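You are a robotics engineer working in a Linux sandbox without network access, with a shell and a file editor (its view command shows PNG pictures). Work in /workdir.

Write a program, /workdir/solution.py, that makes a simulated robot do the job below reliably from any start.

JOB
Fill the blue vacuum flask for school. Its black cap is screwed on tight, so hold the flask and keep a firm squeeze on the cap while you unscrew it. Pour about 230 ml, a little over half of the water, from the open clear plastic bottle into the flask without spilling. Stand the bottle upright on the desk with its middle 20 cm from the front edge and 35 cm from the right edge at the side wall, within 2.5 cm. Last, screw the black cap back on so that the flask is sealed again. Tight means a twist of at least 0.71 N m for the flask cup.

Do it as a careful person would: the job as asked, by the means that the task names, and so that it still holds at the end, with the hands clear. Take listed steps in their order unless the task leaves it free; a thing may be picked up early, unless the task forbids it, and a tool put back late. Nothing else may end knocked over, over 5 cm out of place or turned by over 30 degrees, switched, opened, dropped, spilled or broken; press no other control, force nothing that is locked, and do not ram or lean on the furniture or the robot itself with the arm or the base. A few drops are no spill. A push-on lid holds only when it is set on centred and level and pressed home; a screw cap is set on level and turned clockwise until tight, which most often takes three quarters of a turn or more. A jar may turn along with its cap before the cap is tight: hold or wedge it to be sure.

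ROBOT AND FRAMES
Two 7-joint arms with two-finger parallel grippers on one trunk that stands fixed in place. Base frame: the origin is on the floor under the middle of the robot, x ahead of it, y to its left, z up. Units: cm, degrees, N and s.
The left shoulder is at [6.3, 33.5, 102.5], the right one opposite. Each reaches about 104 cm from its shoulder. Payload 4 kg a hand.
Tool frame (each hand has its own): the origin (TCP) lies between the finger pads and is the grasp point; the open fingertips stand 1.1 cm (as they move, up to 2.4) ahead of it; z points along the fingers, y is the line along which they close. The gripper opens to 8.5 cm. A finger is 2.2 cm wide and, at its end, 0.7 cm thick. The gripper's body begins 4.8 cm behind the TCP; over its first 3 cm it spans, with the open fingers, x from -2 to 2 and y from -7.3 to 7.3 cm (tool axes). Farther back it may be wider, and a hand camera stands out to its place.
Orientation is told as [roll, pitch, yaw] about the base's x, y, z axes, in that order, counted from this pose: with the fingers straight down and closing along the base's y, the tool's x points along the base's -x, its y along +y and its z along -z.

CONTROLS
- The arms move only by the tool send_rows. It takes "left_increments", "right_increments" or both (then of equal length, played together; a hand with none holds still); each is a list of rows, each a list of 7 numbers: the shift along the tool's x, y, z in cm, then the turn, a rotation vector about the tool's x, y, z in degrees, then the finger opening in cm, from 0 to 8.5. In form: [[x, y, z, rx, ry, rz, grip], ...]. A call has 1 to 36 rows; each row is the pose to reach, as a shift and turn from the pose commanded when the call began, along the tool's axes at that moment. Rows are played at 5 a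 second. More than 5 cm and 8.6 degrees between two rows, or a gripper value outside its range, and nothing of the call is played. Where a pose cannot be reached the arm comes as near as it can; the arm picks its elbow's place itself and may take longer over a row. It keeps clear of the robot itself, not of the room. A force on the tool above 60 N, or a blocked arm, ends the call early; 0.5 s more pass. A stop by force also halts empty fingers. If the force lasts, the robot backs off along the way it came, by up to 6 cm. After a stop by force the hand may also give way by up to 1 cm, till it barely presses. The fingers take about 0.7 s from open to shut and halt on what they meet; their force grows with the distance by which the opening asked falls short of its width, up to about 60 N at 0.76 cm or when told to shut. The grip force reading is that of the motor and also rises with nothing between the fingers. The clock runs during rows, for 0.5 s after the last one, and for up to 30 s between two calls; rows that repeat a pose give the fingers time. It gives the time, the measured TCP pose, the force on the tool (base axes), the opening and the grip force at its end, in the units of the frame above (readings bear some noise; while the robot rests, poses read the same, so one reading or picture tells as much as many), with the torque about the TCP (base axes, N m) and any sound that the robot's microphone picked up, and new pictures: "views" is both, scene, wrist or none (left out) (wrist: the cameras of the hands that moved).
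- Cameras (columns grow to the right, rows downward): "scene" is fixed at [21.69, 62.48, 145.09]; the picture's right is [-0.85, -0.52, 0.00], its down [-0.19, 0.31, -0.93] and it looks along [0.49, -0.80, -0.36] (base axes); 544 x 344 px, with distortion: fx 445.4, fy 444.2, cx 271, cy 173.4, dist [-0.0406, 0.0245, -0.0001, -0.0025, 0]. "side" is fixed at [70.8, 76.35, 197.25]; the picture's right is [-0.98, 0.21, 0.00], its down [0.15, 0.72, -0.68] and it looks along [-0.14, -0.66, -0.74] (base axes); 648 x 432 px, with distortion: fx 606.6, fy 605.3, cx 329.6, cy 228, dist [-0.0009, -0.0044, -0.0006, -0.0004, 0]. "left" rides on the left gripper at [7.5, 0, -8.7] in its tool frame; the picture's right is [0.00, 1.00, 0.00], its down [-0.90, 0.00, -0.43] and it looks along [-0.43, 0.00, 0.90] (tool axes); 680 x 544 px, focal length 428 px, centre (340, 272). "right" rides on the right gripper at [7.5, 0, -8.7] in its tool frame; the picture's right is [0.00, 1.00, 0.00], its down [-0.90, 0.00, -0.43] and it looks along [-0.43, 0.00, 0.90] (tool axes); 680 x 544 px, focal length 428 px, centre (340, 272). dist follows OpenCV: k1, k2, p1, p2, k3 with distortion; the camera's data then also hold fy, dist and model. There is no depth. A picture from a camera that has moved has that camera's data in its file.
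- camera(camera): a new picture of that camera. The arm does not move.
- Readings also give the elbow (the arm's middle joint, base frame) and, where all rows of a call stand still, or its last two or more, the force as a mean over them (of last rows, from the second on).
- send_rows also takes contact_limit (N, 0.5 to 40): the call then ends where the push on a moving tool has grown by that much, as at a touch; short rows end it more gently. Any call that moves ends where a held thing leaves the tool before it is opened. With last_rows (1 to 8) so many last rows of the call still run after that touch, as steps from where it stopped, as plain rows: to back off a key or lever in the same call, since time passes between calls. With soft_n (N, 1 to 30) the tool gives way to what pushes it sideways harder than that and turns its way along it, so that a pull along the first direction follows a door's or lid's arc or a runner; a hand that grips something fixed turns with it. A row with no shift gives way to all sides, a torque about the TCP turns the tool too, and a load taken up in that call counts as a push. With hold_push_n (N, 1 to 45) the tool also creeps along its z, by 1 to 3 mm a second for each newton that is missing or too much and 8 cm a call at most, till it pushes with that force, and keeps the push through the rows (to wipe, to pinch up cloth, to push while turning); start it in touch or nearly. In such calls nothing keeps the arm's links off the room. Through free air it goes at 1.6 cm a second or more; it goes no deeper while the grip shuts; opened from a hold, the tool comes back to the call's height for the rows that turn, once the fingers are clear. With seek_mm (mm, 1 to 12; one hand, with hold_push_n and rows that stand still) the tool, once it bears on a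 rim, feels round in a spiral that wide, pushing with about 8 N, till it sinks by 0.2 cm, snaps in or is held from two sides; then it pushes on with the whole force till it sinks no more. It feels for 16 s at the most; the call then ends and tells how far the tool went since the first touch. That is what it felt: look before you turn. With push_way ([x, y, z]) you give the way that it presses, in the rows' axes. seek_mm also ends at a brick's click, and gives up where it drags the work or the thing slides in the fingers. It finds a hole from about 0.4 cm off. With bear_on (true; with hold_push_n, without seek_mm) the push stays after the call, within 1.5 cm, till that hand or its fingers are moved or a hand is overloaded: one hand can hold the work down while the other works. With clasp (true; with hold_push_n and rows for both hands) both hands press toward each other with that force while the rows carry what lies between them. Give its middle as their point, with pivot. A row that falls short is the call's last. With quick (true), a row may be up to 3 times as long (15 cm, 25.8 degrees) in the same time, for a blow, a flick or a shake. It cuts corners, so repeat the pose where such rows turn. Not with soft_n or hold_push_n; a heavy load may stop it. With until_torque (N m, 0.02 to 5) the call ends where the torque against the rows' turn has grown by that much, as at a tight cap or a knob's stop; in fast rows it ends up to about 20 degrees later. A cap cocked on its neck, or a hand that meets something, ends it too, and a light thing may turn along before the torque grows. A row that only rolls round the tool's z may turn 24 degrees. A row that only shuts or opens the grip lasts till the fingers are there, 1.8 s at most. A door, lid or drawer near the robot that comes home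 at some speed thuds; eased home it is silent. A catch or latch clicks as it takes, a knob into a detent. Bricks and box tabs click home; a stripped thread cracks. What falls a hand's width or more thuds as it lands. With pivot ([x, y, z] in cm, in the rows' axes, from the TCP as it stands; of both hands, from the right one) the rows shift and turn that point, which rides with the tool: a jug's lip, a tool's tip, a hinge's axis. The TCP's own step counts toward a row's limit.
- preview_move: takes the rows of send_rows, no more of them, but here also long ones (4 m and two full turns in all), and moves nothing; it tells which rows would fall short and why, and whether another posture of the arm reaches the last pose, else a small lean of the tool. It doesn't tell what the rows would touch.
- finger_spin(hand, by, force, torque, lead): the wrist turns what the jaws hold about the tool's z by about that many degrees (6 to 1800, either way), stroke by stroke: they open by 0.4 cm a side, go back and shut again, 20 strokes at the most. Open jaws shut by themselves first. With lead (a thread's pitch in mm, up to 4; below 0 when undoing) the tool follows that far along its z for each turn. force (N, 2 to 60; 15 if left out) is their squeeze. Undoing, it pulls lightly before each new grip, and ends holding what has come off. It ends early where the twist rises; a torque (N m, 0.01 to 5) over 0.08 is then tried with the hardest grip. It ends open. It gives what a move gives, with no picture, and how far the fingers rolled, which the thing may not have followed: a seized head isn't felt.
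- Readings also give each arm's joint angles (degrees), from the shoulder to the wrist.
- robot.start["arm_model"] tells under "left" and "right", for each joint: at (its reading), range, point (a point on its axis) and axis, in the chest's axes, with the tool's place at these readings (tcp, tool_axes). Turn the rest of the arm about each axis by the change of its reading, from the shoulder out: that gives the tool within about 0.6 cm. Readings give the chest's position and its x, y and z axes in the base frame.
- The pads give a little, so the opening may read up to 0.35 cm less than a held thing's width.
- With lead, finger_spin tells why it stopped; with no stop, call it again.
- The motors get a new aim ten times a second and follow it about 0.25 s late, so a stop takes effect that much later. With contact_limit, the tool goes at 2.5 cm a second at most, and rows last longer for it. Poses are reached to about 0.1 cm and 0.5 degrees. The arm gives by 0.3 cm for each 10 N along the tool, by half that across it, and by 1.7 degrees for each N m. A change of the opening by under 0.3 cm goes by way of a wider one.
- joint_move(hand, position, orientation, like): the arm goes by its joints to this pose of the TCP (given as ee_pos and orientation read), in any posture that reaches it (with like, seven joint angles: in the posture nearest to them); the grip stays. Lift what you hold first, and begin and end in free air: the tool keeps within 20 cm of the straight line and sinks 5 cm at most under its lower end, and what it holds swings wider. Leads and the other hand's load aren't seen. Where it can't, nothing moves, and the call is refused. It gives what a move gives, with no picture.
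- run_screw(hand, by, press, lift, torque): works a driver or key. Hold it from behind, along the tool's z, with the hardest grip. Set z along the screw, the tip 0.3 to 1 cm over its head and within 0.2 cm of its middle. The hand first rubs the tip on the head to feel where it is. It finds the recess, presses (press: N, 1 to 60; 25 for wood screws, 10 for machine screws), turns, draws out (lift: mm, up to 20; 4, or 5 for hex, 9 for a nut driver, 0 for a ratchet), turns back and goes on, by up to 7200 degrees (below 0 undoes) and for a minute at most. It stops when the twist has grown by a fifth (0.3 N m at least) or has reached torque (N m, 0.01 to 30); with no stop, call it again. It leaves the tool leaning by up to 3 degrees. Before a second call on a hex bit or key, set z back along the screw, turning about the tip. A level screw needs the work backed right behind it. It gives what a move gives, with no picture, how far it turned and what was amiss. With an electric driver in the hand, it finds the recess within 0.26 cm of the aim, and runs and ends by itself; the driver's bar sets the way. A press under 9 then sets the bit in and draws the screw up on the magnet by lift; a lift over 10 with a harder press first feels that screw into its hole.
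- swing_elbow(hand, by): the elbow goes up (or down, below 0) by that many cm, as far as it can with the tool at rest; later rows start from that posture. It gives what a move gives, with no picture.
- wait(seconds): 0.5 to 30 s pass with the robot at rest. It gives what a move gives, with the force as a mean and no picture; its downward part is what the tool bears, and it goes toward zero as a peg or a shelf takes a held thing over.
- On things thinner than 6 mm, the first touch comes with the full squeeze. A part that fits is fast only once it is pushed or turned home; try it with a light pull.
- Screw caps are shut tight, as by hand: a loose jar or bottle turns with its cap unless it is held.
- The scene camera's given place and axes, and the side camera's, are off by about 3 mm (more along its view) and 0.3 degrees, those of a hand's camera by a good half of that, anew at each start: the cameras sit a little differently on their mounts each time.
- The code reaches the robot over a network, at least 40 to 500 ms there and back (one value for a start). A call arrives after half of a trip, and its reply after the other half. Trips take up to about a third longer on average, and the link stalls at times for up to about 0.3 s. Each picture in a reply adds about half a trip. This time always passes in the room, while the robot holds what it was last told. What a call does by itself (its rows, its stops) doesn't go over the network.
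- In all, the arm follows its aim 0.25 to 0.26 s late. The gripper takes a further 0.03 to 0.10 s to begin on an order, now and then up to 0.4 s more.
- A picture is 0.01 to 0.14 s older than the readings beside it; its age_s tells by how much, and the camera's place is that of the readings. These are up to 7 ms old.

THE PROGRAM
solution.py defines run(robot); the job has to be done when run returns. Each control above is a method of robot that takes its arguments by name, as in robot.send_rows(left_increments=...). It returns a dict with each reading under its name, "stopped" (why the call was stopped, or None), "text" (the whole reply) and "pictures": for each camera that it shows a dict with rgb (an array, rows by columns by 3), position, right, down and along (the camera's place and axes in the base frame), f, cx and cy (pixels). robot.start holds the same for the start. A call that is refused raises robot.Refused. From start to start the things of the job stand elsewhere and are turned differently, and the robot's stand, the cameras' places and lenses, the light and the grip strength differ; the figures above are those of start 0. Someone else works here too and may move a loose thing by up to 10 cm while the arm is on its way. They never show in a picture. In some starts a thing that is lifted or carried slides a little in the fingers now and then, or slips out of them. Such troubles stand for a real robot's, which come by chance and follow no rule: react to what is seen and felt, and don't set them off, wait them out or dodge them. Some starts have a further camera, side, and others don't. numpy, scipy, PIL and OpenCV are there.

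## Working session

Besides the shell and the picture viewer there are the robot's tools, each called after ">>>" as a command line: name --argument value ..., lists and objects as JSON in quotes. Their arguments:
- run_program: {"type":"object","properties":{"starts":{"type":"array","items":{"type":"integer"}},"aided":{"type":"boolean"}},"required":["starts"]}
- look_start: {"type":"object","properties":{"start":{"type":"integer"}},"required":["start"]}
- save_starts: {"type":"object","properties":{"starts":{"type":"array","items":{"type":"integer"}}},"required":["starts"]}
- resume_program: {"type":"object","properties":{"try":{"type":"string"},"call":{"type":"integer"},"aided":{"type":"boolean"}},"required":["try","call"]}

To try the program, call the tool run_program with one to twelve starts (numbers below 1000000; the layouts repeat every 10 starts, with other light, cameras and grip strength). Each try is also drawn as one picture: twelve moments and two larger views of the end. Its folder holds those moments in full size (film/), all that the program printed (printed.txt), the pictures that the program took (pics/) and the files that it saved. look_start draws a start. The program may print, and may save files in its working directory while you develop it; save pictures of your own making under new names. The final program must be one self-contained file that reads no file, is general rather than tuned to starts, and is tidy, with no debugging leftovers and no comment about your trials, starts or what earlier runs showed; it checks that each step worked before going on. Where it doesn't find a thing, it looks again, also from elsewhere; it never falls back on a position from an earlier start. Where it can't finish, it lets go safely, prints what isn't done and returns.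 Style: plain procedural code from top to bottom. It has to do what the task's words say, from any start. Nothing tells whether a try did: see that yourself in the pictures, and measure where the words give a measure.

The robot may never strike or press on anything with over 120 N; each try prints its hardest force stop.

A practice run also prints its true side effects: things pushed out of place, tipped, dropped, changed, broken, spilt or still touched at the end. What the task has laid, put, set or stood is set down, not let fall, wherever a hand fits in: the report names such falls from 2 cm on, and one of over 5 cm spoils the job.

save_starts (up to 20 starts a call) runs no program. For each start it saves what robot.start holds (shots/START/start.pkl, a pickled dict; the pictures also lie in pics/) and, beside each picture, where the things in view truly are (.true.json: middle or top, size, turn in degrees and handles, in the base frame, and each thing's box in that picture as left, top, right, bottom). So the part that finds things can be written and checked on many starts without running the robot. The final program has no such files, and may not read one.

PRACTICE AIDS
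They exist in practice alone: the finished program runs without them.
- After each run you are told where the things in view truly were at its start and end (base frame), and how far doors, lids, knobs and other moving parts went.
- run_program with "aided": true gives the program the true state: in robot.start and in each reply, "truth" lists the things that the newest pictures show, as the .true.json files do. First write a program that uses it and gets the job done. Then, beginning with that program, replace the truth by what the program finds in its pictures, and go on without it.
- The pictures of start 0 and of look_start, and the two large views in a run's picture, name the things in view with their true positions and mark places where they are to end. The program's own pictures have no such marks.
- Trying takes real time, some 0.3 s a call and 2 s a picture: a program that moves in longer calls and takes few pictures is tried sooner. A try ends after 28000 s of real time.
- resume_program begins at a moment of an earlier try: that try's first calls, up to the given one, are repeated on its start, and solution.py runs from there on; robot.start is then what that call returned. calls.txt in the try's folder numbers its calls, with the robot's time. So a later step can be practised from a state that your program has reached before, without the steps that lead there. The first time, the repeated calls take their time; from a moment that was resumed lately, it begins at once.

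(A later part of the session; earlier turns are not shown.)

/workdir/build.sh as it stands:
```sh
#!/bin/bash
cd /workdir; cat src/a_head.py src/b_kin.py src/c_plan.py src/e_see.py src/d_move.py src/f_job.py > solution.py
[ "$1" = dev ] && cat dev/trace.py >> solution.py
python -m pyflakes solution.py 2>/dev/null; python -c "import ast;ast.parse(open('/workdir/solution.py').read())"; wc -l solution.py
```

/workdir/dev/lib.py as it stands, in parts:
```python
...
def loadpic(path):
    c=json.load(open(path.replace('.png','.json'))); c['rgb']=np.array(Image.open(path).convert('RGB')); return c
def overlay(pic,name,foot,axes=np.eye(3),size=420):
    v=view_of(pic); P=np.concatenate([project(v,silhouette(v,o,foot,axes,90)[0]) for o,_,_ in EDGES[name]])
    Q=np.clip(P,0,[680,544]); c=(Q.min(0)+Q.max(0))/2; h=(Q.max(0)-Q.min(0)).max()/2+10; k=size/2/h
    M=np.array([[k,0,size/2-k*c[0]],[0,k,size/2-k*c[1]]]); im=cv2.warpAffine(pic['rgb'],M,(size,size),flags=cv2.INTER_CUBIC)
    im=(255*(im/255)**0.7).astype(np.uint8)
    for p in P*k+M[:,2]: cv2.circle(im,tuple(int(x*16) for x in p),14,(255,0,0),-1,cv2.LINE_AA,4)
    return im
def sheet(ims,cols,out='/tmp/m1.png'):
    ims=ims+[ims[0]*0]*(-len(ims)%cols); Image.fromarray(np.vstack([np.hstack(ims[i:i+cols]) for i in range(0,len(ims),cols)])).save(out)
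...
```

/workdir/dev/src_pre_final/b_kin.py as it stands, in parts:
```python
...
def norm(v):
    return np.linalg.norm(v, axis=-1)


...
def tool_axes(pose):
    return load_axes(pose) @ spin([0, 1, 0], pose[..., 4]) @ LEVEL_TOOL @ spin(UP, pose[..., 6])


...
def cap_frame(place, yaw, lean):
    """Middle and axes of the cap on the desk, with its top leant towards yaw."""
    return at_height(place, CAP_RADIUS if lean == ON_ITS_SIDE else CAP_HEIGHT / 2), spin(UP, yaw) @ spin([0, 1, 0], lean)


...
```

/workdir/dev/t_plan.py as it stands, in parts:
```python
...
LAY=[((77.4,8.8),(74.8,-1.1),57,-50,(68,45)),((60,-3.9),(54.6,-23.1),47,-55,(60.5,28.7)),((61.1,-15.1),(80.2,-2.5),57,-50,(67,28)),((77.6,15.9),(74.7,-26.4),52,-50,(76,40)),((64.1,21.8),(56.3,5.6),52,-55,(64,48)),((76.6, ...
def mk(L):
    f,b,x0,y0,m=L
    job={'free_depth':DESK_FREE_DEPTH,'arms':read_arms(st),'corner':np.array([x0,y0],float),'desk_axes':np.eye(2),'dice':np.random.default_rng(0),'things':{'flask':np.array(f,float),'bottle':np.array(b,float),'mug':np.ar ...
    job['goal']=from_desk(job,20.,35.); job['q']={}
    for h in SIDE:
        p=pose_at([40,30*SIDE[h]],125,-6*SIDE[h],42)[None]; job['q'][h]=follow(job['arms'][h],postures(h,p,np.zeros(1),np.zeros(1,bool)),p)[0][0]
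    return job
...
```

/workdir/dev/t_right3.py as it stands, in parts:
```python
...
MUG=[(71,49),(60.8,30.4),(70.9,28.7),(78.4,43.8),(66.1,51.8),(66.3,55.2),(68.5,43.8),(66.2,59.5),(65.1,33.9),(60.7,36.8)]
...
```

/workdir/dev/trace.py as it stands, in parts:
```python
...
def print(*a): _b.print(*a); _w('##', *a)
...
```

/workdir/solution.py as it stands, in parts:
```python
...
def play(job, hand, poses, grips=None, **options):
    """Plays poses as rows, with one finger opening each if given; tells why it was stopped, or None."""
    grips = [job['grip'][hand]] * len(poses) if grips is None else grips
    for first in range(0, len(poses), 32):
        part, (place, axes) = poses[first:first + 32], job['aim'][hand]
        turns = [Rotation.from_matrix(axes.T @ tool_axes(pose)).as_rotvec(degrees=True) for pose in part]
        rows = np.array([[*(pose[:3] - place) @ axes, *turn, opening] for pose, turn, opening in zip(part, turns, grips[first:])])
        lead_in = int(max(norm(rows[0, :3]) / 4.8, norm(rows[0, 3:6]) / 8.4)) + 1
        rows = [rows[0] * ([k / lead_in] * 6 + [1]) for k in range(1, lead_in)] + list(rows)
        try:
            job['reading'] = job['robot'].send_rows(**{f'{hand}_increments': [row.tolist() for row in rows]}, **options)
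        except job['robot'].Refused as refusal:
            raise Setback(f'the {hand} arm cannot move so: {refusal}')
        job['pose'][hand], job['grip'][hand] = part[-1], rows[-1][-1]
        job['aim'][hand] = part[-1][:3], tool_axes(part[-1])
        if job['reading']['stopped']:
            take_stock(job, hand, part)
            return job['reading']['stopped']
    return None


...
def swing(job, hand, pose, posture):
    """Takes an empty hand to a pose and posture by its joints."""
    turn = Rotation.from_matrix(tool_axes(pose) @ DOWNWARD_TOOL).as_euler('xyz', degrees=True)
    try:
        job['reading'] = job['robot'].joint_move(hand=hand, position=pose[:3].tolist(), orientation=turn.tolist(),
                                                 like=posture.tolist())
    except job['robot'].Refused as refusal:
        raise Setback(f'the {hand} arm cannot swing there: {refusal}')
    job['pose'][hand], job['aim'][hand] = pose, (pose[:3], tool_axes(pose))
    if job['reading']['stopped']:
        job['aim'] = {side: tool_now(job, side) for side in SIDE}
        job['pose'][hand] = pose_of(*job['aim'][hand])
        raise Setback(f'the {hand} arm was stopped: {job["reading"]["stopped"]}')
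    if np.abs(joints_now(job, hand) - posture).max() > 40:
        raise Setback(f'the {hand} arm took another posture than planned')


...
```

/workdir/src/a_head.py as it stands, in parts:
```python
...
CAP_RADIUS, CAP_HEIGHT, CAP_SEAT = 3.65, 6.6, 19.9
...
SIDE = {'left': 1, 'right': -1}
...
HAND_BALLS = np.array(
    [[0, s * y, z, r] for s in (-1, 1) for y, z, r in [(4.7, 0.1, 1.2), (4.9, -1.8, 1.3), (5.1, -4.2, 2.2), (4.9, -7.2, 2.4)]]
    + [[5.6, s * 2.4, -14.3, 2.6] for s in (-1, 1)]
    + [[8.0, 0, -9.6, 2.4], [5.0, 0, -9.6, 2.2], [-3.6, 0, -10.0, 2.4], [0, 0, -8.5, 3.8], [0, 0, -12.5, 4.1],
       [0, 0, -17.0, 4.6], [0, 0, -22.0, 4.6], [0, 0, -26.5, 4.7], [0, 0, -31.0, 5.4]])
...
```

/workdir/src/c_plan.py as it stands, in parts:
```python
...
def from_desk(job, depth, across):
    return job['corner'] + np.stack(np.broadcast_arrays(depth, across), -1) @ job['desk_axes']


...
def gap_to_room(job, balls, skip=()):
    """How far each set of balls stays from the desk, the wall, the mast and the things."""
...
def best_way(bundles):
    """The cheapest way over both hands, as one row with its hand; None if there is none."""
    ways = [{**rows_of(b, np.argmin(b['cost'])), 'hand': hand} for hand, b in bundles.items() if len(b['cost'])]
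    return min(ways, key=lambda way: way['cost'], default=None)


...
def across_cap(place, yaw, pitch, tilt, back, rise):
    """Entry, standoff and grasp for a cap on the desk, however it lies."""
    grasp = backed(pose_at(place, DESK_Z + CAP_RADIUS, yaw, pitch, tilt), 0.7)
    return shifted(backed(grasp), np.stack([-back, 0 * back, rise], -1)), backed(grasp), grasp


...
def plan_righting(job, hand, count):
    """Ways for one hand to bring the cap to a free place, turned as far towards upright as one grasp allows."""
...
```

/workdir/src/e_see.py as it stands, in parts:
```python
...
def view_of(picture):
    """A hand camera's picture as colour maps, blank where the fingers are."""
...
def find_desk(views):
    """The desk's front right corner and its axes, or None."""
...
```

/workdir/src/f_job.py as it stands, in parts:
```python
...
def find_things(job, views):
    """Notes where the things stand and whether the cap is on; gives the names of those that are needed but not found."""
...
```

View /workdir/runs/032_start21754/film.png

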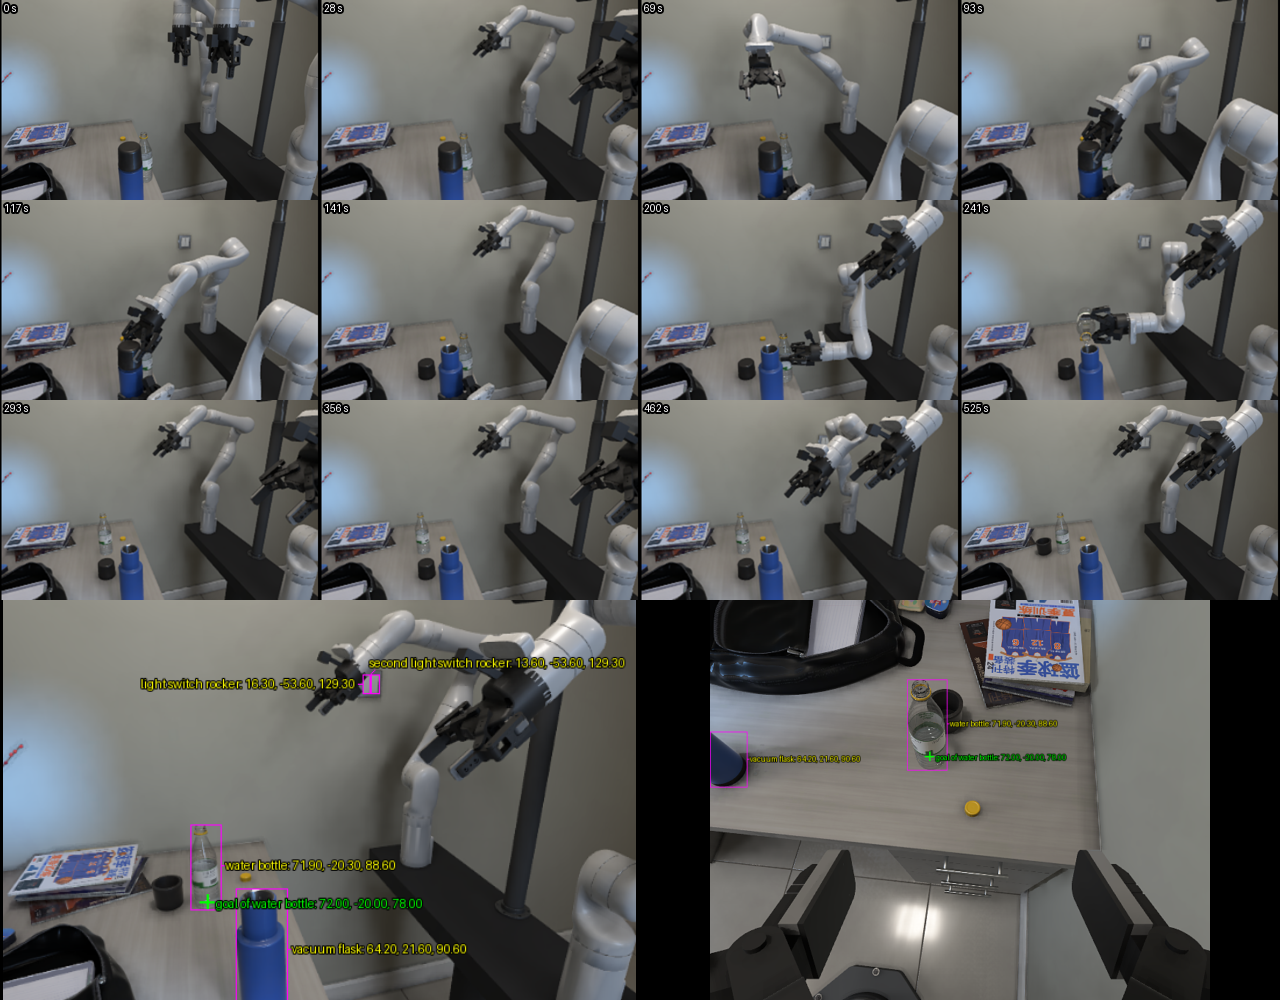

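```bash
cd /workdir; cp solution.py dev/solution_031.py; sed -n 100,205p runs/032_start21754/calls.txt | tr '\n' ';' | sed 's/send_rows/r/g; s/camera/c/g; s/joint_move/J/g'; echo; ls runs/032_start21754/pics | grep png | tr '\n' ' '
```

```text
100 277.8 s r;101 280.2 s r;102 285.9 s J;103 286.3 s c;104 286.9 s c;105 289.1 s r;106 289.4 s c;107 292.6 s r;108 293.0 s c;109 295.1 s r;110 297.1 s r;111 297.5 s c;112 299.7 s r;113 318.9 s J;114 319.3 s c;115 322.3 s r;116 322.7 s c;117 323.9 s r;118 326.2 s r;119 326.5 s c;120 327.7 s r;121 330.3 s r;122 331.8 s r;123 333.4 s r;124 334.6 s r;125 336.0 s r;126 337.4 s r;127 340.1 s r;128 341.4 s r;129 343.4 s r;130 346.1 s r;131 349.4 s J;132 349.8 s c;133 350.3 s c;134 352.5 s r;135 352.9 s c;136 356.0 s r;137 356.3 s c;138 358.4 s r;139 360.5 s r;140 360.8 s c;141 363.0 s r;142 383.1 s J;143 383.4 s c;144 386.7 s r;145 387.0 s c;146 388.4 s r;147 390.8 s r;148 392.4 s r;149 395.4 s J;150 396.9 s r;151 397.2 s c;152 401.0 s r;153 401.4 s c;154 404.1 s r;155 405.7 s r;156 408.1 s r;157 409.4 s r;158 412.9 s r;159 418.5 s J;160 419.8 s r;161 421.8 s r;162 424.6 s r;163 427.8 s J;164 428.1 s c;165 428.6 s c;166 430.9 s r;167 431.2 s c;168 434.4 s r;169 434.7 s c;170 436.8 s r;171 439.1 s r;172 439.4 s c;173 441.6 s r;174 462.1 s J;175 462.4 s c;176 465.6 s r;177 466.0 s c;178 467.3 s r;179 469.5 s r;180 471.2 s r;181 476.8 s J;182 478.2 s r;183 478.6 s c;184 482.3 s r;185 482.7 s c;186 485.7 s r;187 487.3 s r;188 490.6 s r;189 491.8 s r;190 494.0 s r;191 499.6 s J;192 501.4 s r;193 503.3 s r;194 506.0 s r;195 510.7 s J;196 511.0 s c;197 511.6 s c;198 513.7 s r;199 514.1 s c;200 517.2 s r;201 517.5 s c;202 519.9 s r;203 522.1 s r;204 522.4 s c;205 524.6 s r;
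000_left.png 000_right.png 000_scene.png 000_side.png 010_left.png 011_right.png 013_left.png 016_left.png 019_right.png 024_left.png 026_left.png 072_left.png 073_right.png 075_left.png 077_left.png 081_right.png 085_right.png 087_right.png 090_right.png 095_left.png 100_right.png 105_right.png 128_left.png 129_right.png 131_left.png 134_left.png 137_right.png 141_left.png 143_left.png 146_left.png 160_left.png 161_right.png 163_left.png 166_left.png 169_right.png 173_right.png 175_right.png 181_left.png 183_left.png 196_left.png 197_right.png 199_left.png 201_left.png 204_right.png 208_right.png 210_right.png 216_left.png 218_left.png 230_left.png 231_right.png 234_left.png 236_left.png 239_right.png 
```

```bash
cd /workdir && cat dev/t_right3.py; cat dev/t_right4.py | head -60; ls shots | head -50 | tr '\n' ' '
```

```text
__name__='x'; exec(open('/workdir/dev/t_plan.py').read())
MUG=[(71,49),(60.8,30.4),(70.9,28.7),(78.4,43.8),(66.1,51.8),(66.3,55.2),(68.5,43.8),(66.2,59.5),(65.1,33.9),(60.7,36.8)]
def one(i,p,lie,atgoal=True):
    L=list(LAY[i]); L[4]=MUG[i]; job=mk(L)
    if atgoal: job['things']['bottle']=job['goal']
    job['things']['cap']=np.array(p,float); job['cap_lie']=lie; t=time.time()
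    try: w=plan(job,'right',plan_righting); s=show(w,['pick_yaw','pick_pitch','pick_tilt','endwise','tip','twist','spot','lift'])
    except Stuck: s='STUCK'
    print(i,np.round(p,1),lie,s,job['least_gap'],f'{time.time()-t:.0f}s',flush=True)
if len(sys.argv)==1:
    one(6,(65.58,-7.65),(0,0)); one(9,(66.38,33.16),(240,90))
else:
    rng=np.random.default_rng(int(sys.argv[1]))
    for k in range(int(sys.argv[2])):
        i=rng.integers(10); things=[(np.array(LAY[i][0]),3.8),(np.array(MUG[i]),4.0),(np.array([LAY[i][2]+20,LAY[i][3]+35]),3.2)]
        while 1:
            c,r=things[rng.integers(3)]; p=c+heading(rng.uniform(0,360))*(r+3.7+rng.uniform(0,2.5))
            if 4<p[0]-LAY[i][2]<29 and all(norm(p-c)>r+3.6 for c,r in things): break
        lean=rng.choice([0,90,90,180]); one(i,p,(int(rng.uniform(0,360))*(lean==90),int(lean)))
exec(open('/workdir/dev/t_right3.py').read().split("if len(sys.argv)")[0])
def wrap(n):
    f=globals()[n]
    def g(job,*a,**k):
        r=f(job,*a,**k); b=[x for x in a if isinstance(x,dict)][0]; print(f" {n[:4]} {len(b['cost'])}>{len(r['cost'])}",end=''); return r
    globals()[n]=g
for n in ('enter','extend','with_free_spots'): wrap(n)
for i,p,lie in [(9,(66.38,33.16),(240,90)),(2,(70.1,-17.3),(0,180)),(4,(77.9,-15.5),(0,0)),(5,(77,-21.9),(185,90)),(3,(77.3,-10.5),(299,90))]:
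    L=list(LAY[i]); L[4]=MUG[i]; job=mk(L); job['things']['bottle']=job['goal']; job['things']['cap']=np.array(p,float); job['cap_lie']=lie; job['least_gap']=0.3
    for h in SIDE:
        print(i,p,lie,h,end=''); w=best_way({h:plan_righting(job,h,2000)}); print()
    # hand alone
    rng=np.random.default_rng(0); n=20000; yaw=rng.uniform(-180,180,n) if lie[1]!=90 else lie[0]+90*rng.integers(0,4,n); pitch=rng.uniform(15,165,n)
    tilt=rng.uniform(-25,25,n)*(lie[1]==90)*((yaw-lie[0])%180==0)
    g=across_cap(np.array(p),yaw,pitch,tilt,np.zeros(n),np.zeros(n))[2]; T=tool_axes(g)
    balls=np.concatenate([g[:,None,:3]+HAND_BALLS[:,:3]@T.transpose(0,2,1),np.tile(HAND_BALLS[:,3:],(n,1,1))],-1)
    j={**job,'free_depth':max(31,p[0]-L[2]+10),'things':{k.replace('mug','mug without handle'):v for k,v in job['things'].items()}}
    gap=gap_to_room(j,balls,['cap']); o=np.argsort(-gap)[[0,20,100]]; print('   hand alone',(gap>0.3).mean(),np.c_[gap,yaw,pitch,tilt][o].round(1).tolist())
0 1 10 102 106 11 119 12 13 14 15 16 17 18 19 2 20 200 201 202 203 204 205 206 207 208 209 21 212 216 22 222 226 229 23 232 236 24 25 26 27 28 29 3 30 37 4 5 6 7 
```

```bash
cd /workdir && cat > dev/t_21754.py <<'EOF'
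exec(open('/workdir/dev/lib.py').read())
for f in 'd_move f_job'.split(): exec(open(f'/workdir/src/{f}.py').read())
run_='runs/032_start21754/pics/'
first=[loadpic(run_+n+'.png') for n in '010_left 011_right 013_left 016_left 019_right'.split()]
last=[loadpic(run_+n+'.png') for n in '230_left 231_right 234_left 236_left 239_right'.split()]
job={'first_views':[view_of(p) for p in first],'cap_on':False,'cap_lie':(0,0)}
job['corner'],job['desk_axes']=find_desk(job['first_views']); job['goal']=from_desk(job,20,35)
V=[view_of(p) for p in last]
print(find_things(job,V),job['things'],job['cap_lie'],job['corner'],job['desk_axes'])
pickle.dump({k:v for k,v in job.items() if k!='first_views'},open('/tmp/job21754.pkl','wb'))
mid,ax=cap_frame(job['things']['cap'],*job['cap_lie'])
sheet([overlay(p,'cap',mid-ax[:,2]*CAP_HEIGHT/2,ax,300) for p in last],5)
EOF
python dev/t_21754.py
```

```text
[] {'mug': array([66.23, 51.81]), 'lid': array([ 61.37, -30.17]), 'flask': array([64.27, 21.44]), 'bottle': array([ 71.55, -20.4 ]), 'cap': array([ 81.54, -22.63])} (0, 180) [ 51.76 -55.13] [[ 1. -0.]
 [ 0.  1.]]
```

View /tmp/m1.png

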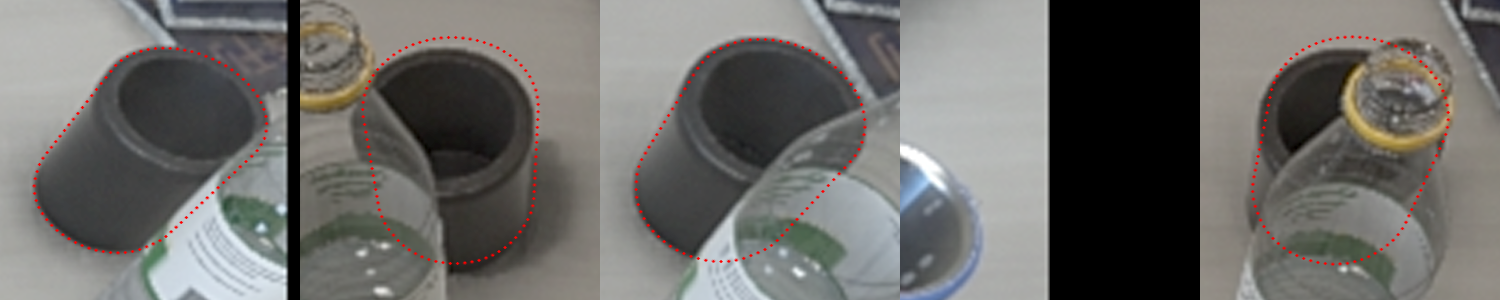

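```bash
cd /workdir && cat dev/t_plan.py | head -30; cat > dev/t_right5.py <<'EOF'
exec(open('/workdir/dev/t_right3.py').read().split("if len(sys.argv)")[0])
def wrap(n):
    f=globals()[n]
    def g(job,*a,**k):
        r=f(job,*a,**k); b=[x for x in a if isinstance(x,dict)][0]; print(f" {n[:4]} {len(b['cost'])}>{len(r['cost'])}",end=''); return r
    globals()[n]=g
for n in ('enter','extend','with_free_spots'): wrap(n)
for i,p,lie in [(4,(81.54,-22.63),(0,180))]:
    L=list(LAY[i]); L[4]=MUG[i]; job=mk(L); job['things']['bottle']=np.array([71.55,-20.4]); job['things']['cap']=np.array(p,float); job['cap_lie']=lie; job['least_gap']=0.3
    for h in SIDE:
        print(i,p,lie,h,end=''); w=best_way({h:plan_righting(job,h,2000)}); print(w and w['cost'])
    rng=np.random.default_rng(0); n=20000; yaw=rng.uniform(-180,180,n) if lie[1]!=90 else lie[0]+90*rng.integers(0,4,n); pitch=rng.uniform(15,165,n)
    tilt=rng.uniform(-25,25,n)*(lie[1]==90)*((yaw-lie[0])%180==0)
    g=across_cap(np.array(p),yaw,pitch,tilt,np.zeros(n),np.zeros(n))[2]; T=tool_axes(g)
    balls=np.concatenate([g[:,None,:3]+HAND_BALLS[:,:3]@T.transpose(0,2,1),np.tile(HAND_BALLS[:,3:],(n,1,1))],-1)
    j={**job,'free_depth':max(31,p[0]-L[2]+10),'things':{k.replace('mug','mug without handle'):v for k,v in job['things'].items()}}
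    gap=gap_to_room(j,balls,['cap']); o=np.argsort(-gap)[[0,20,100]]; print('   hand alone',(gap>0.3).mean(),np.c_[gap,yaw,pitch,tilt][o].round(1).tolist())
    ok=gap>0.3
    H,_,_=np.histogram2d(pitch[ok],yaw[ok],[np.arange(15,166,15),np.arange(-180,181,20)]); print(H.astype(int))
EOF
python dev/t_right5.py
```

```text
import sys,time,pickle,numpy as np
np.set_printoptions(precision=1,suppress=True,linewidth=170)
for f in 'a_head b_kin c_plan'.split(): exec(open(f'/workdir/src/{f}.py').read())
def joints_now(job,hand): return job['q'][hand][None]
st=pickle.load(open('/workdir/shots/8/start.pkl','rb'))
LAY=[((77.4,8.8),(74.8,-1.1),57,-50,(68,45)),((60,-3.9),(54.6,-23.1),47,-55,(60.5,28.7)),((61.1,-15.1),(80.2,-2.5),57,-50,(67,28)),((77.6,15.9),(74.7,-26.4),52,-50,(76,40)),((64.1,21.8),(56.3,5.6),52,-55,(64,48)),((76.6,22),(70.5,6.4),52,-50,(66,50)),((54.9,21),(54.7,-16.7),47,-50,(67,40)),((62.7,41),(74.3,21.8),52,-50,(64,54.5)),((71.3,16),(63.5,-16.7),52,-50,(65.5,32.7)),((71.8,26),(61.2,-5.2),47,-50,(60.5,35.6))]
def mk(L):
    f,b,x0,y0,m=L
    job={'free_depth':DESK_FREE_DEPTH,'arms':read_arms(st),'corner':np.array([x0,y0],float),'desk_axes':np.eye(2),'dice':np.random.default_rng(0),'things':{'flask':np.array(f,float),'bottle':np.array(b,float),'mug':np.array(m,float),'lid':np.array([x0+9.,y0+25])}}
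    job['goal']=from_desk(job,20.,35.); job['q']={}
    for h in SIDE:
        p=pose_at([40,30*SIDE[h]],125,-6*SIDE[h],42)[None]; job['q'][h]=follow(job['arms'][h],postures(h,p,np.zeros(1),np.zeros(1,bool)),p)[0][0]
    return job
def show(w,keys): return w['hand']+f" cost {w['cost']:.1f} "+' '.join(f"{k}={np.round(w[k])}" for k in keys)
def test(L):
    job=mk(L); t=time.time()
    w=plan(job,'uncap',plan_cap)
    print('  open ',show(w,['hold_yaw','hold_pitch','cap_yaw','cap_pitch','stroke','spot','spot_yaw']),f'{time.time()-t:.1f}s'); t=time.time()
    job['things']['cap']=w['spot']
    w=plan(job,'pour',plan_bottle,True)
    print('  pour ',show(w,['bottle_yaw','bottle_pitch','pour_yaw','pour_side','lift_in','bow_in','goal_yaw','lift_out','bow_out']),f'{time.time()-t:.1f}s'); t=time.time()
    job['things']['bottle']=job['goal']
    w=plan(job,'recap',plan_cap)
    print('  close',show(w,['hold_yaw','hold_pitch','cap_yaw','cap_pitch','stroke','spot_yaw']),f'{time.time()-t:.1f}s')
if __name__=='__main__':
    print(mk(LAY[0])['q'])
    for i,L in enumerate(LAY):
        print(i,L)
        try: test(L)
        except Stuck as e: print('  STUCK',e)
4 (81.54, -22.63) (0, 180) left ente 6000>420 exte 420>2 exte 2>0 with 0>0 exte 0>0 exte 0>0 exte 0>0None
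4 (81.54, -22.63) (0, 180) right ente 6000>970 exte 970>27 exte 27>1 with 40000>11968 exte 7929>2090 exte 2090>1 exte 1>1313.0500518167503
   hand alone 0.1662 [[2.6, -54.8, 93.5, -0.0], [2.4, -141.0, 71.9, -0.0], [2.1, -74.5, 111.0, -0.0]]
[[  0   0   0   3  32   0   0   0   0   0   0   0   0   0   0   0   0   0]
 [  0   0   0  44  20   0   0   0   0   0   0   0  17  25  38   0   0   0]
 [  0   1  30  87   3   0   0   0   0   0   0   0  22  88 102  37   1   0]
 [ 56  97 102  54   0   0   2   0   0   0   4   0   0 109 112 115  79  26]
 [  6 114  99  18   0  43 112  41   8  38 111  19   0  54 102  90   0   0]
 [  0  32  31   0  42 110 119  32   0   0  23  93  14   0  45   4   0   0]
 [  0   0   0   0 104 100   3   0   0   0   0   1  48   0   0   0   0   0]
 [  0   0   0  18  93  64   0   0   0   0   0   0  57   1   0   0   0   0]
 [  0   0   0  13  27  22   0   0   0   0   0   0  39  15   0   0   0   0]
 [  0   0   0   0   0   0   0   0   0   0   0   0   4   9   0   0   0   0]]
```

```bash
cd /workdir && nproc && free -g | head -2 && cat > dev/t_mc.py <<'EOF'
import os; os.environ['OMP_NUM_THREADS']=os.environ['OPENBLAS_NUM_THREADS']='1'
exec(open('/workdir/dev/t_right3.py').read().split("if len(sys.argv)")[0])
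def case(k):
    rng=np.random.default_rng(1000+k); i=k%10; fl=np.array(LAY[i][0]); goal=np.array([LAY[i][2]+20.,LAY[i][3]+35.])
    things=[(fl,3.8),(np.array(MUG[i]),4.0),(goal,3.2)]
    while 1:
        p=fl+rng.normal(0,22,2)
        if 3<p[0]-LAY[i][2]<33 and 5<p[1]-LAY[i][3]<128 and all(norm(p-c)>r+3.6 for c,r in things): break
    lean=int(rng.choice([0,90,90,180])); return i,p,(int(rng.uniform(0,360))*(lean==90),lean)
def job_of(i,p,lie):
    L=list(LAY[i]); L[4]=MUG[i]; job=mk(L); job['things']['bottle']=job['goal']; job['things']['cap']=np.array(p,float); job['cap_lie']=lie; return job
def feasible(job):
    for count,gap in ((400,1.2),(2000,0.3),(5000,0.3)):
        job['least_gap']=gap
        w=best_way({h:plan_righting(job,h,count) for h in SIDE})
        if w: return count,round(w['cost'])
    return None
def work(k):
    i,p,lie=case(k); job=job_of(i,p,lie); t=time.time(); a=feasible(job); b='-'
    if a is None:
        job['things']['bottle']=np.array([300.,300.]); b=feasible(job)
    return f"{k} L{i} {np.round(p,1)} depth {p[0]-LAY[i][2]:.0f} {lie} d_bottle {norm(p-job['goal']):.0f} d_flask {norm(p-job['things']['flask']):.0f} d_mug {norm(p-job['things']['mug']):.0f} now={a} nobottle={b} {time.time()-t:.0f}s"
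if sys.argv[0].endswith('t_mc.py'):
    from multiprocessing import Pool
    with Pool(int(sys.argv[3])) as P:
        for r in P.imap_unordered(work,range(int(sys.argv[1]),int(sys.argv[2]))): print(r,flush=True)
EOF
sed -i "s/^__name__='x'; exec(open('\/workdir\/dev\/t_plan.py').read())/exec(open('\/workdir\/dev\/t_plan.py').read().split('if __name__')[0])/" dev/t_right3.py
timeout 560 python dev/t_mc.py 0 200 $(nproc) > /tmp/mc0.txt; wc -l /tmp/mc0.txt; grep "now=None" /tmp/mc0.txt; grep -c "now=(400" /tmp/mc0.txt
```

```text
2
               total        used        free      shared  buff/cache   available
Mem:               3           0           3           0           0           3
88 /tmp/mc0.txt
53 L3 [83.9 37.4] depth 32 (49, 90) d_bottle 54 d_flask 22 d_mug 8 now=None nobottle=None 31s
72 L2 [ 70.7 -18. ] depth 14 (0, 0) d_bottle 7 d_flask 10 d_mug 47 now=None nobottle=(2000, 98) 27s
64
```

```bash
cd /workdir && cat > solution.py <<'EOF'
import numpy as np
from scipy.spatial.transform import Rotation
def run(robot):
    def show(tag, r):
        print(tag, r['t'], r['left_ee_pos'], r['left_orientation'], r['left_force'], r['left_finger_gap'], r['left_finger_force'], r.get('stopped'),
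              [(t['name'], t['centre'], t['tilt']) for t in r.get('truth') or [] if t['name'] == 'flask cup'])
    s = robot.start
    show('start', s)
    r = robot.camera(camera='left'); show('pic', r)
    axes = Rotation.from_euler('xyz', s['left_orientation'], degrees=True).as_matrix() @ np.diag([-1.0, 1, -1])
    up = np.array([0, 0, 1.0]) @ axes
    for k in range(4):
        r = robot.send_rows(left_increments=[[*(up * 2.3 * j), 0, 0, 0, 0] for j in (1, 2, 3)], views='wrist'); show(k, r)
        if r['stopped']: break
EOF
```

```text
(no output)
```

>>> resume_program --try "032_start21754" --call 187 --aided true

```text
start 21754: the program crashed; ended at 489 s after 1 calls; force stops 0; side effects: flask is still touched; picture: runs/033_start21754/film.png
truly, at the start (base frame, cm): vacuum flask middle [64.1, 21.8, 90.6], turned 46.0 degrees; water bottle middle [56.3, 5.6, 88.6], turned 119.0 degrees; desk front strip top [65.5, 14.0, 78.0], turned -90.0 degrees; flask cup middle [64.1, 21.8, 101.2], turned 46.0 degrees
truly, at the end (base frame, cm): vacuum flask middle [64.3, 21.6, 90.7], turned 43.0 degrees; water bottle middle [73.1, -21.0, 88.6], turned 101.0 degrees; desk front strip top [65.5, 14.0, 78.0], turned -90.0 degrees; flask cup middle [63.3, -4.3, 81.7], turned -19.0 degrees; backpack zip slider middle [90.7, 10.5, 84.7], turned -78.0 degrees; backpack zip pull middle [90.4, 12.1, 85.8], turned to 24.9 degrees (shut 0.0, open 175.0); lid middle [61.0, -30.0, 78.6], turned -90.0 degrees; mug middle [65.5, 50.4, 82.7], turned -90.0 degrees; document case lid middle [103.8, 17.7, 81.7], turned to -0.0 degrees (shut 0.0, open 175.0); A4 writing pad middle [103.9, 17.7, 80.5], turned -83.0 degrees; clear document case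 middle [103.9, 17.7, 80.7], turned -83.0 degrees; backpack middle [106.2, 19.7, 81.0]
truly, parts that move: backpack zip pull turns from 0 (shut) to 175 (open) degrees: 24.9 at the start, 24.9 to 24.9 on the way, 24.9 at the end; document case lid turns from 0 (shut) to 175 (open) degrees: -0 at the start, -0 to -0 on the way, -0 at the end; top drawer unit drawer slides from 0 (shut) to 445 (open) mm: 0 at the start, 0 to 0 on the way, 0 at the end; dark brown magazine cover turns from 0 (shut) to 180 (open) degrees: -0 at the start, -0 to -0 on the way, -0 at the end; white basketball magazine cover turns from 0 (shut) to 180 (open) degrees: -0 at the start, -0 to -0 on the way, -0 at the end; navy magazine cover turns from 0 (shut) to 180 (open) degrees: -0 at the start, -0 to -0 on the way, -0 at the end; thick reading book cover turns from 0 (shut) to 180 (open) degrees: -0 at the start, -0 to -0 on the way, -0 at the end; magazine with the red title cover turns from 0 (shut) to 180 (open) degrees: -0 at the start, -0 to -0 on the way, -0 at the end
start 488.1 [71.69, -1.6, 81.92] [0.0, 30.8, -178.6] [1.1, -0.6, -0.4] 0.0 38.4 None [('flask cup', [63.3, -4.3, 81.7], 90)]
Traceback (most recent call last):
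  File "solution.py", line 9, in run
    r = robot.camera(camera='left'); show('pic', r)
                                     ~~~~^^^^^^^^^^
  File "solution.py", line 5, in show
    print(tag, r['t'], r['left_ee_pos'], r['left_orientation'], r['left_force'], r['left_finger_gap'], r['left_finger_force'], r.get('stopped'),
               ~^^^^^
KeyError: 't'
```

```bash
cd /workdir && ./build.sh && md5sum solution.py && ls runs | tail -2 && ls runs/$(ls runs | tail -1)/pics
```

```text
1306 solution.py
e3ff714d0e54f5b8f420acc5e6cad7b8  solution.py
032_start98426
033_start21754
223_left.json
223_left.png
```

```bash
cd /workdir && md5sum solution.py dev/solution_031.py && cat > dev/probe_slip.py <<'EOF'
import numpy as np
from scipy.spatial.transform import Rotation
def run(robot):
    def show(tag, r):
        print(tag, [r.get(k) for k in ('t', 'left_ee_pos', 'left_orientation', 'left_force', 'left_finger_gap', 'left_finger_force', 'stopped')],
              [(t['name'], t['centre'], t['tilt']) for t in r.get('truth') or [] if t['name'] in ('flask cup', 'water bottle')])
    s = robot.start
    show('start', s)
    show('pic', robot.camera(camera='left'))
    axes = Rotation.from_euler('xyz', s['left_orientation'], degrees=True).as_matrix() @ np.diag([-1.0, 1, -1])
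    up = np.array([0, 0, 1.0]) @ axes
    for k in range(6):
        r = robot.send_rows(left_increments=[[*(up * 2.3 * j).tolist(), 0, 0, 0, 0] for j in (1, 2)], views='wrist'); show(k, r)
        if r['stopped']: break
EOF
cp dev/probe_slip.py solution.py
```

```text
e3ff714d0e54f5b8f420acc5e6cad7b8  solution.py
e3ff714d0e54f5b8f420acc5e6cad7b8  dev/solution_031.py
```

>>> resume_program --try "032_start21754" --call 155 --aided true

```text
start 21754: the program ran to its end; ended at 413 s after 7 calls; force stops 0; side effects: flask is still touched; picture: runs/034_start21754/film.png
truly, at the start (base frame, cm): vacuum flask middle [64.1, 21.8, 90.6], turned 46.0 degrees; water bottle middle [56.3, 5.6, 88.6], turned 119.0 degrees; desk front strip top [65.5, 14.0, 78.0], turned -90.0 degrees; flask cup middle [64.1, 21.8, 101.2], turned 46.0 degrees
truly, at the end (base frame, cm): vacuum flask middle [64.2, 21.7, 90.7], turned 44.0 degrees; water bottle middle [73.1, -21.0, 88.6], turned 101.0 degrees; desk front strip top [65.5, 14.0, 78.0], turned -90.0 degrees; flask cup middle [63.3, -4.3, 81.7], turned -19.0 degrees; backpack zip pull middle [90.4, 12.1, 85.8], turned to 24.9 degrees (shut 0.0, open 175.0); backpack zip slider middle [90.7, 10.5, 84.7], turned -78.0 degrees; mug middle [65.5, 50.4, 82.7], turned -90.0 degrees; document case lid middle [103.8, 17.7, 81.7], turned to -0.0 degrees (shut 0.0, open 175.0); green exercise book cover middle [103.5, 17.7, 79.5], turned to -0.0 degrees (shut 0.0, open 180.0); green exercise book middle [103.5, 17.7, 78.9], turned -173.0 degrees; A4 writing pad middle [103.9, 17.7, 80.5], turned -83.0 degrees; clear document case middle [103.9, 17.7, 80.7], turned -83.0 degrees; backpack middle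 [106.2, 19.7, 81.0]; lid middle [61.0, -30.0, 78.6], turned -90.0 degrees
truly, parts that move: backpack zip pull turns from 0 (shut) to 175 (open) degrees: 24.9 at the start, 24.9 to 24.9 on the way, 24.9 at the end; document case lid turns from 0 (shut) to 175 (open) degrees: -0 at the start, -0 to -0 on the way, -0 at the end; top drawer unit drawer slides from 0 (shut) to 445 (open) mm: 0 at the start, 0 to 0 on the way, 0 at the end; dark brown magazine cover turns from 0 (shut) to 180 (open) degrees: -0 at the start, -0 to -0 on the way, -0 at the end; white basketball magazine cover turns from 0 (shut) to 180 (open) degrees: -0 at the start, -0 to -0 on the way, -0 at the end; navy magazine cover turns from 0 (shut) to 180 (open) degrees: -0 at the start, -0 to -0 on the way, -0 at the end; thick reading book cover turns from 0 (shut) to 180 (open) degrees: -0 at the start, -0 to -0 on the way, -0 at the end; magazine with the red title cover turns from 0 (shut) to 180 (open) degrees: -0 at the start, -0 to -0 on the way, -0 at the end
start [403.6, [71.63, -1.52, 82.08], [0.1, 25.7, 152.4], [1.1, -0.6, -0.4], 0.0, 36.2, None] [('water bottle', [73.1, -21.0, 88.6], 0), ('flask cup', [63.3, -4.3, 81.7], 90)]
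pic [None, None, None, None, None, None, None] [('water bottle', [73.1, -21.0, 88.6], 0), ('flask cup', [63.3, -4.3, 81.7], 90)]
0 [405.4, [71.56, -1.49, 86.57], [0.1, 25.6, 152.4], [0.3, 0.1, -0.6], 0.0, 36.5, None] [('water bottle', [73.1, -21.0, 88.6], 0), ('flask cup', [63.3, -4.3, 81.7], 90)]
1 [406.9, [71.52, -1.59, 91.14], [0.1, 25.7, 152.4], [0.3, -0.3, 0.0], 0.0, 36.5, None] [('water bottle', [73.1, -21.0, 88.6], 0), ('flask cup', [63.3, -4.3, 81.7], 90)]
2 [408.3, [71.49, -1.56, 95.88], [0.1, 25.6, 152.4], [-0.2, 0.4, -0.4], 0.0, 36.5, None] [('water bottle', [73.1, -21.0, 88.6], 0), ('flask cup', [63.3, -4.3, 81.7], 90)]
3 [409.7, [71.38, -1.51, 100.43], [0.1, 25.6, 152.4], [0.4, -0.1, -1.4], 0.0, 36.4, None] [('water bottle', [73.1, -21.0, 88.6], 0), ('flask cup', [63.3, -4.3, 81.7], 90)]
4 [411.1, [71.55, -1.57, 105.12], [0.1, 25.6, 152.4], [0.5, 1.1, -0.9], 0.0, 36.0, None] [('water bottle', [73.1, -21.0, 88.6], 0), ('flask cup', [63.3, -4.3, 81.7], 90)]
5 [412.5, [71.68, -1.75, 109.65], [0.1, 25.6, 152.4], [0.8, 0.3, -0.1], 0.0, 35.6, None] [('water bottle', [73.1, -21.0, 88.6], 0), ('flask cup', [63.3, -4.3, 81.7], 90)]
```

```bash
cd /workdir && ./build.sh && md5sum solution.py && ls runs/034_start21754 runs/034_start21754/film runs/033_start21754/film; head -c 600 runs/034_start21754/calls.txt; tail -12 runs/034_start21754/calls.txt
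```

```text
1306 solution.py
e3ff714d0e54f5b8f420acc5e6cad7b8  solution.py
runs/033_start21754/film:
00_0s.png
01_28s.png
02_61s.png
03_91s.png
04_115s.png
05_137s.png
06_162s.png
07_225s.png
08_272s.png
09_350s.png
10_425s.png
11_489s.png

runs/034_start21754:
calls.txt
film
film.png
pics
printed.txt
solution.py

runs/034_start21754/film:
00_0s.png
01_28s.png
02_61s.png
03_83s.png
04_106s.png
05_129s.png
06_145s.png
07_188s.png
08_238s.png
09_289s.png
10_350s.png
11_413s.png
1 1.1 s joint_move
2 2.1 s send_rows
3 3.1 s send_rows
4 11.6 s joint_move
5 12.4 s send_rows
6 13.5 s send_rows
7 21.3 s joint_move
8 21.5 s camera
9 22.0 s camera
10 24.2 s send_rows
11 24.6 s camera
12 27.8 s send_rows
13 27.9 s camera
14 30.0 s send_rows
15 32.0 s send_rows
16 32.4 s camera
17 34.6 s send_rows
18 54.2 s joint_move
19 54.4 s camera
20 57.3 s send_rows
21 57.6 s camera
22 59.0 s send_rows
23 61.2 s send_rows
24 62.7 s send_rows
25 67.2 s joint_move
26 68.5 s send_rows
27 70.8 s send_rows
28 75.0 s send_rows
29 78.9 s send_rows
30 83.4 s send_rows
31 85.9 s send_rows
32 91.3 151 394.8 s camera
152 398.6 s send_rows
153 398.9 s camera
154 401.8 s send_rows
155 403.6 s send_rows
156 404.0 s camera
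157 405.4 s send_rows
158 406.9 s send_rows
159 408.3 s send_rows
160 409.7 s send_rows
161 411.1 s send_rows
162 412.5 s send_rows
```

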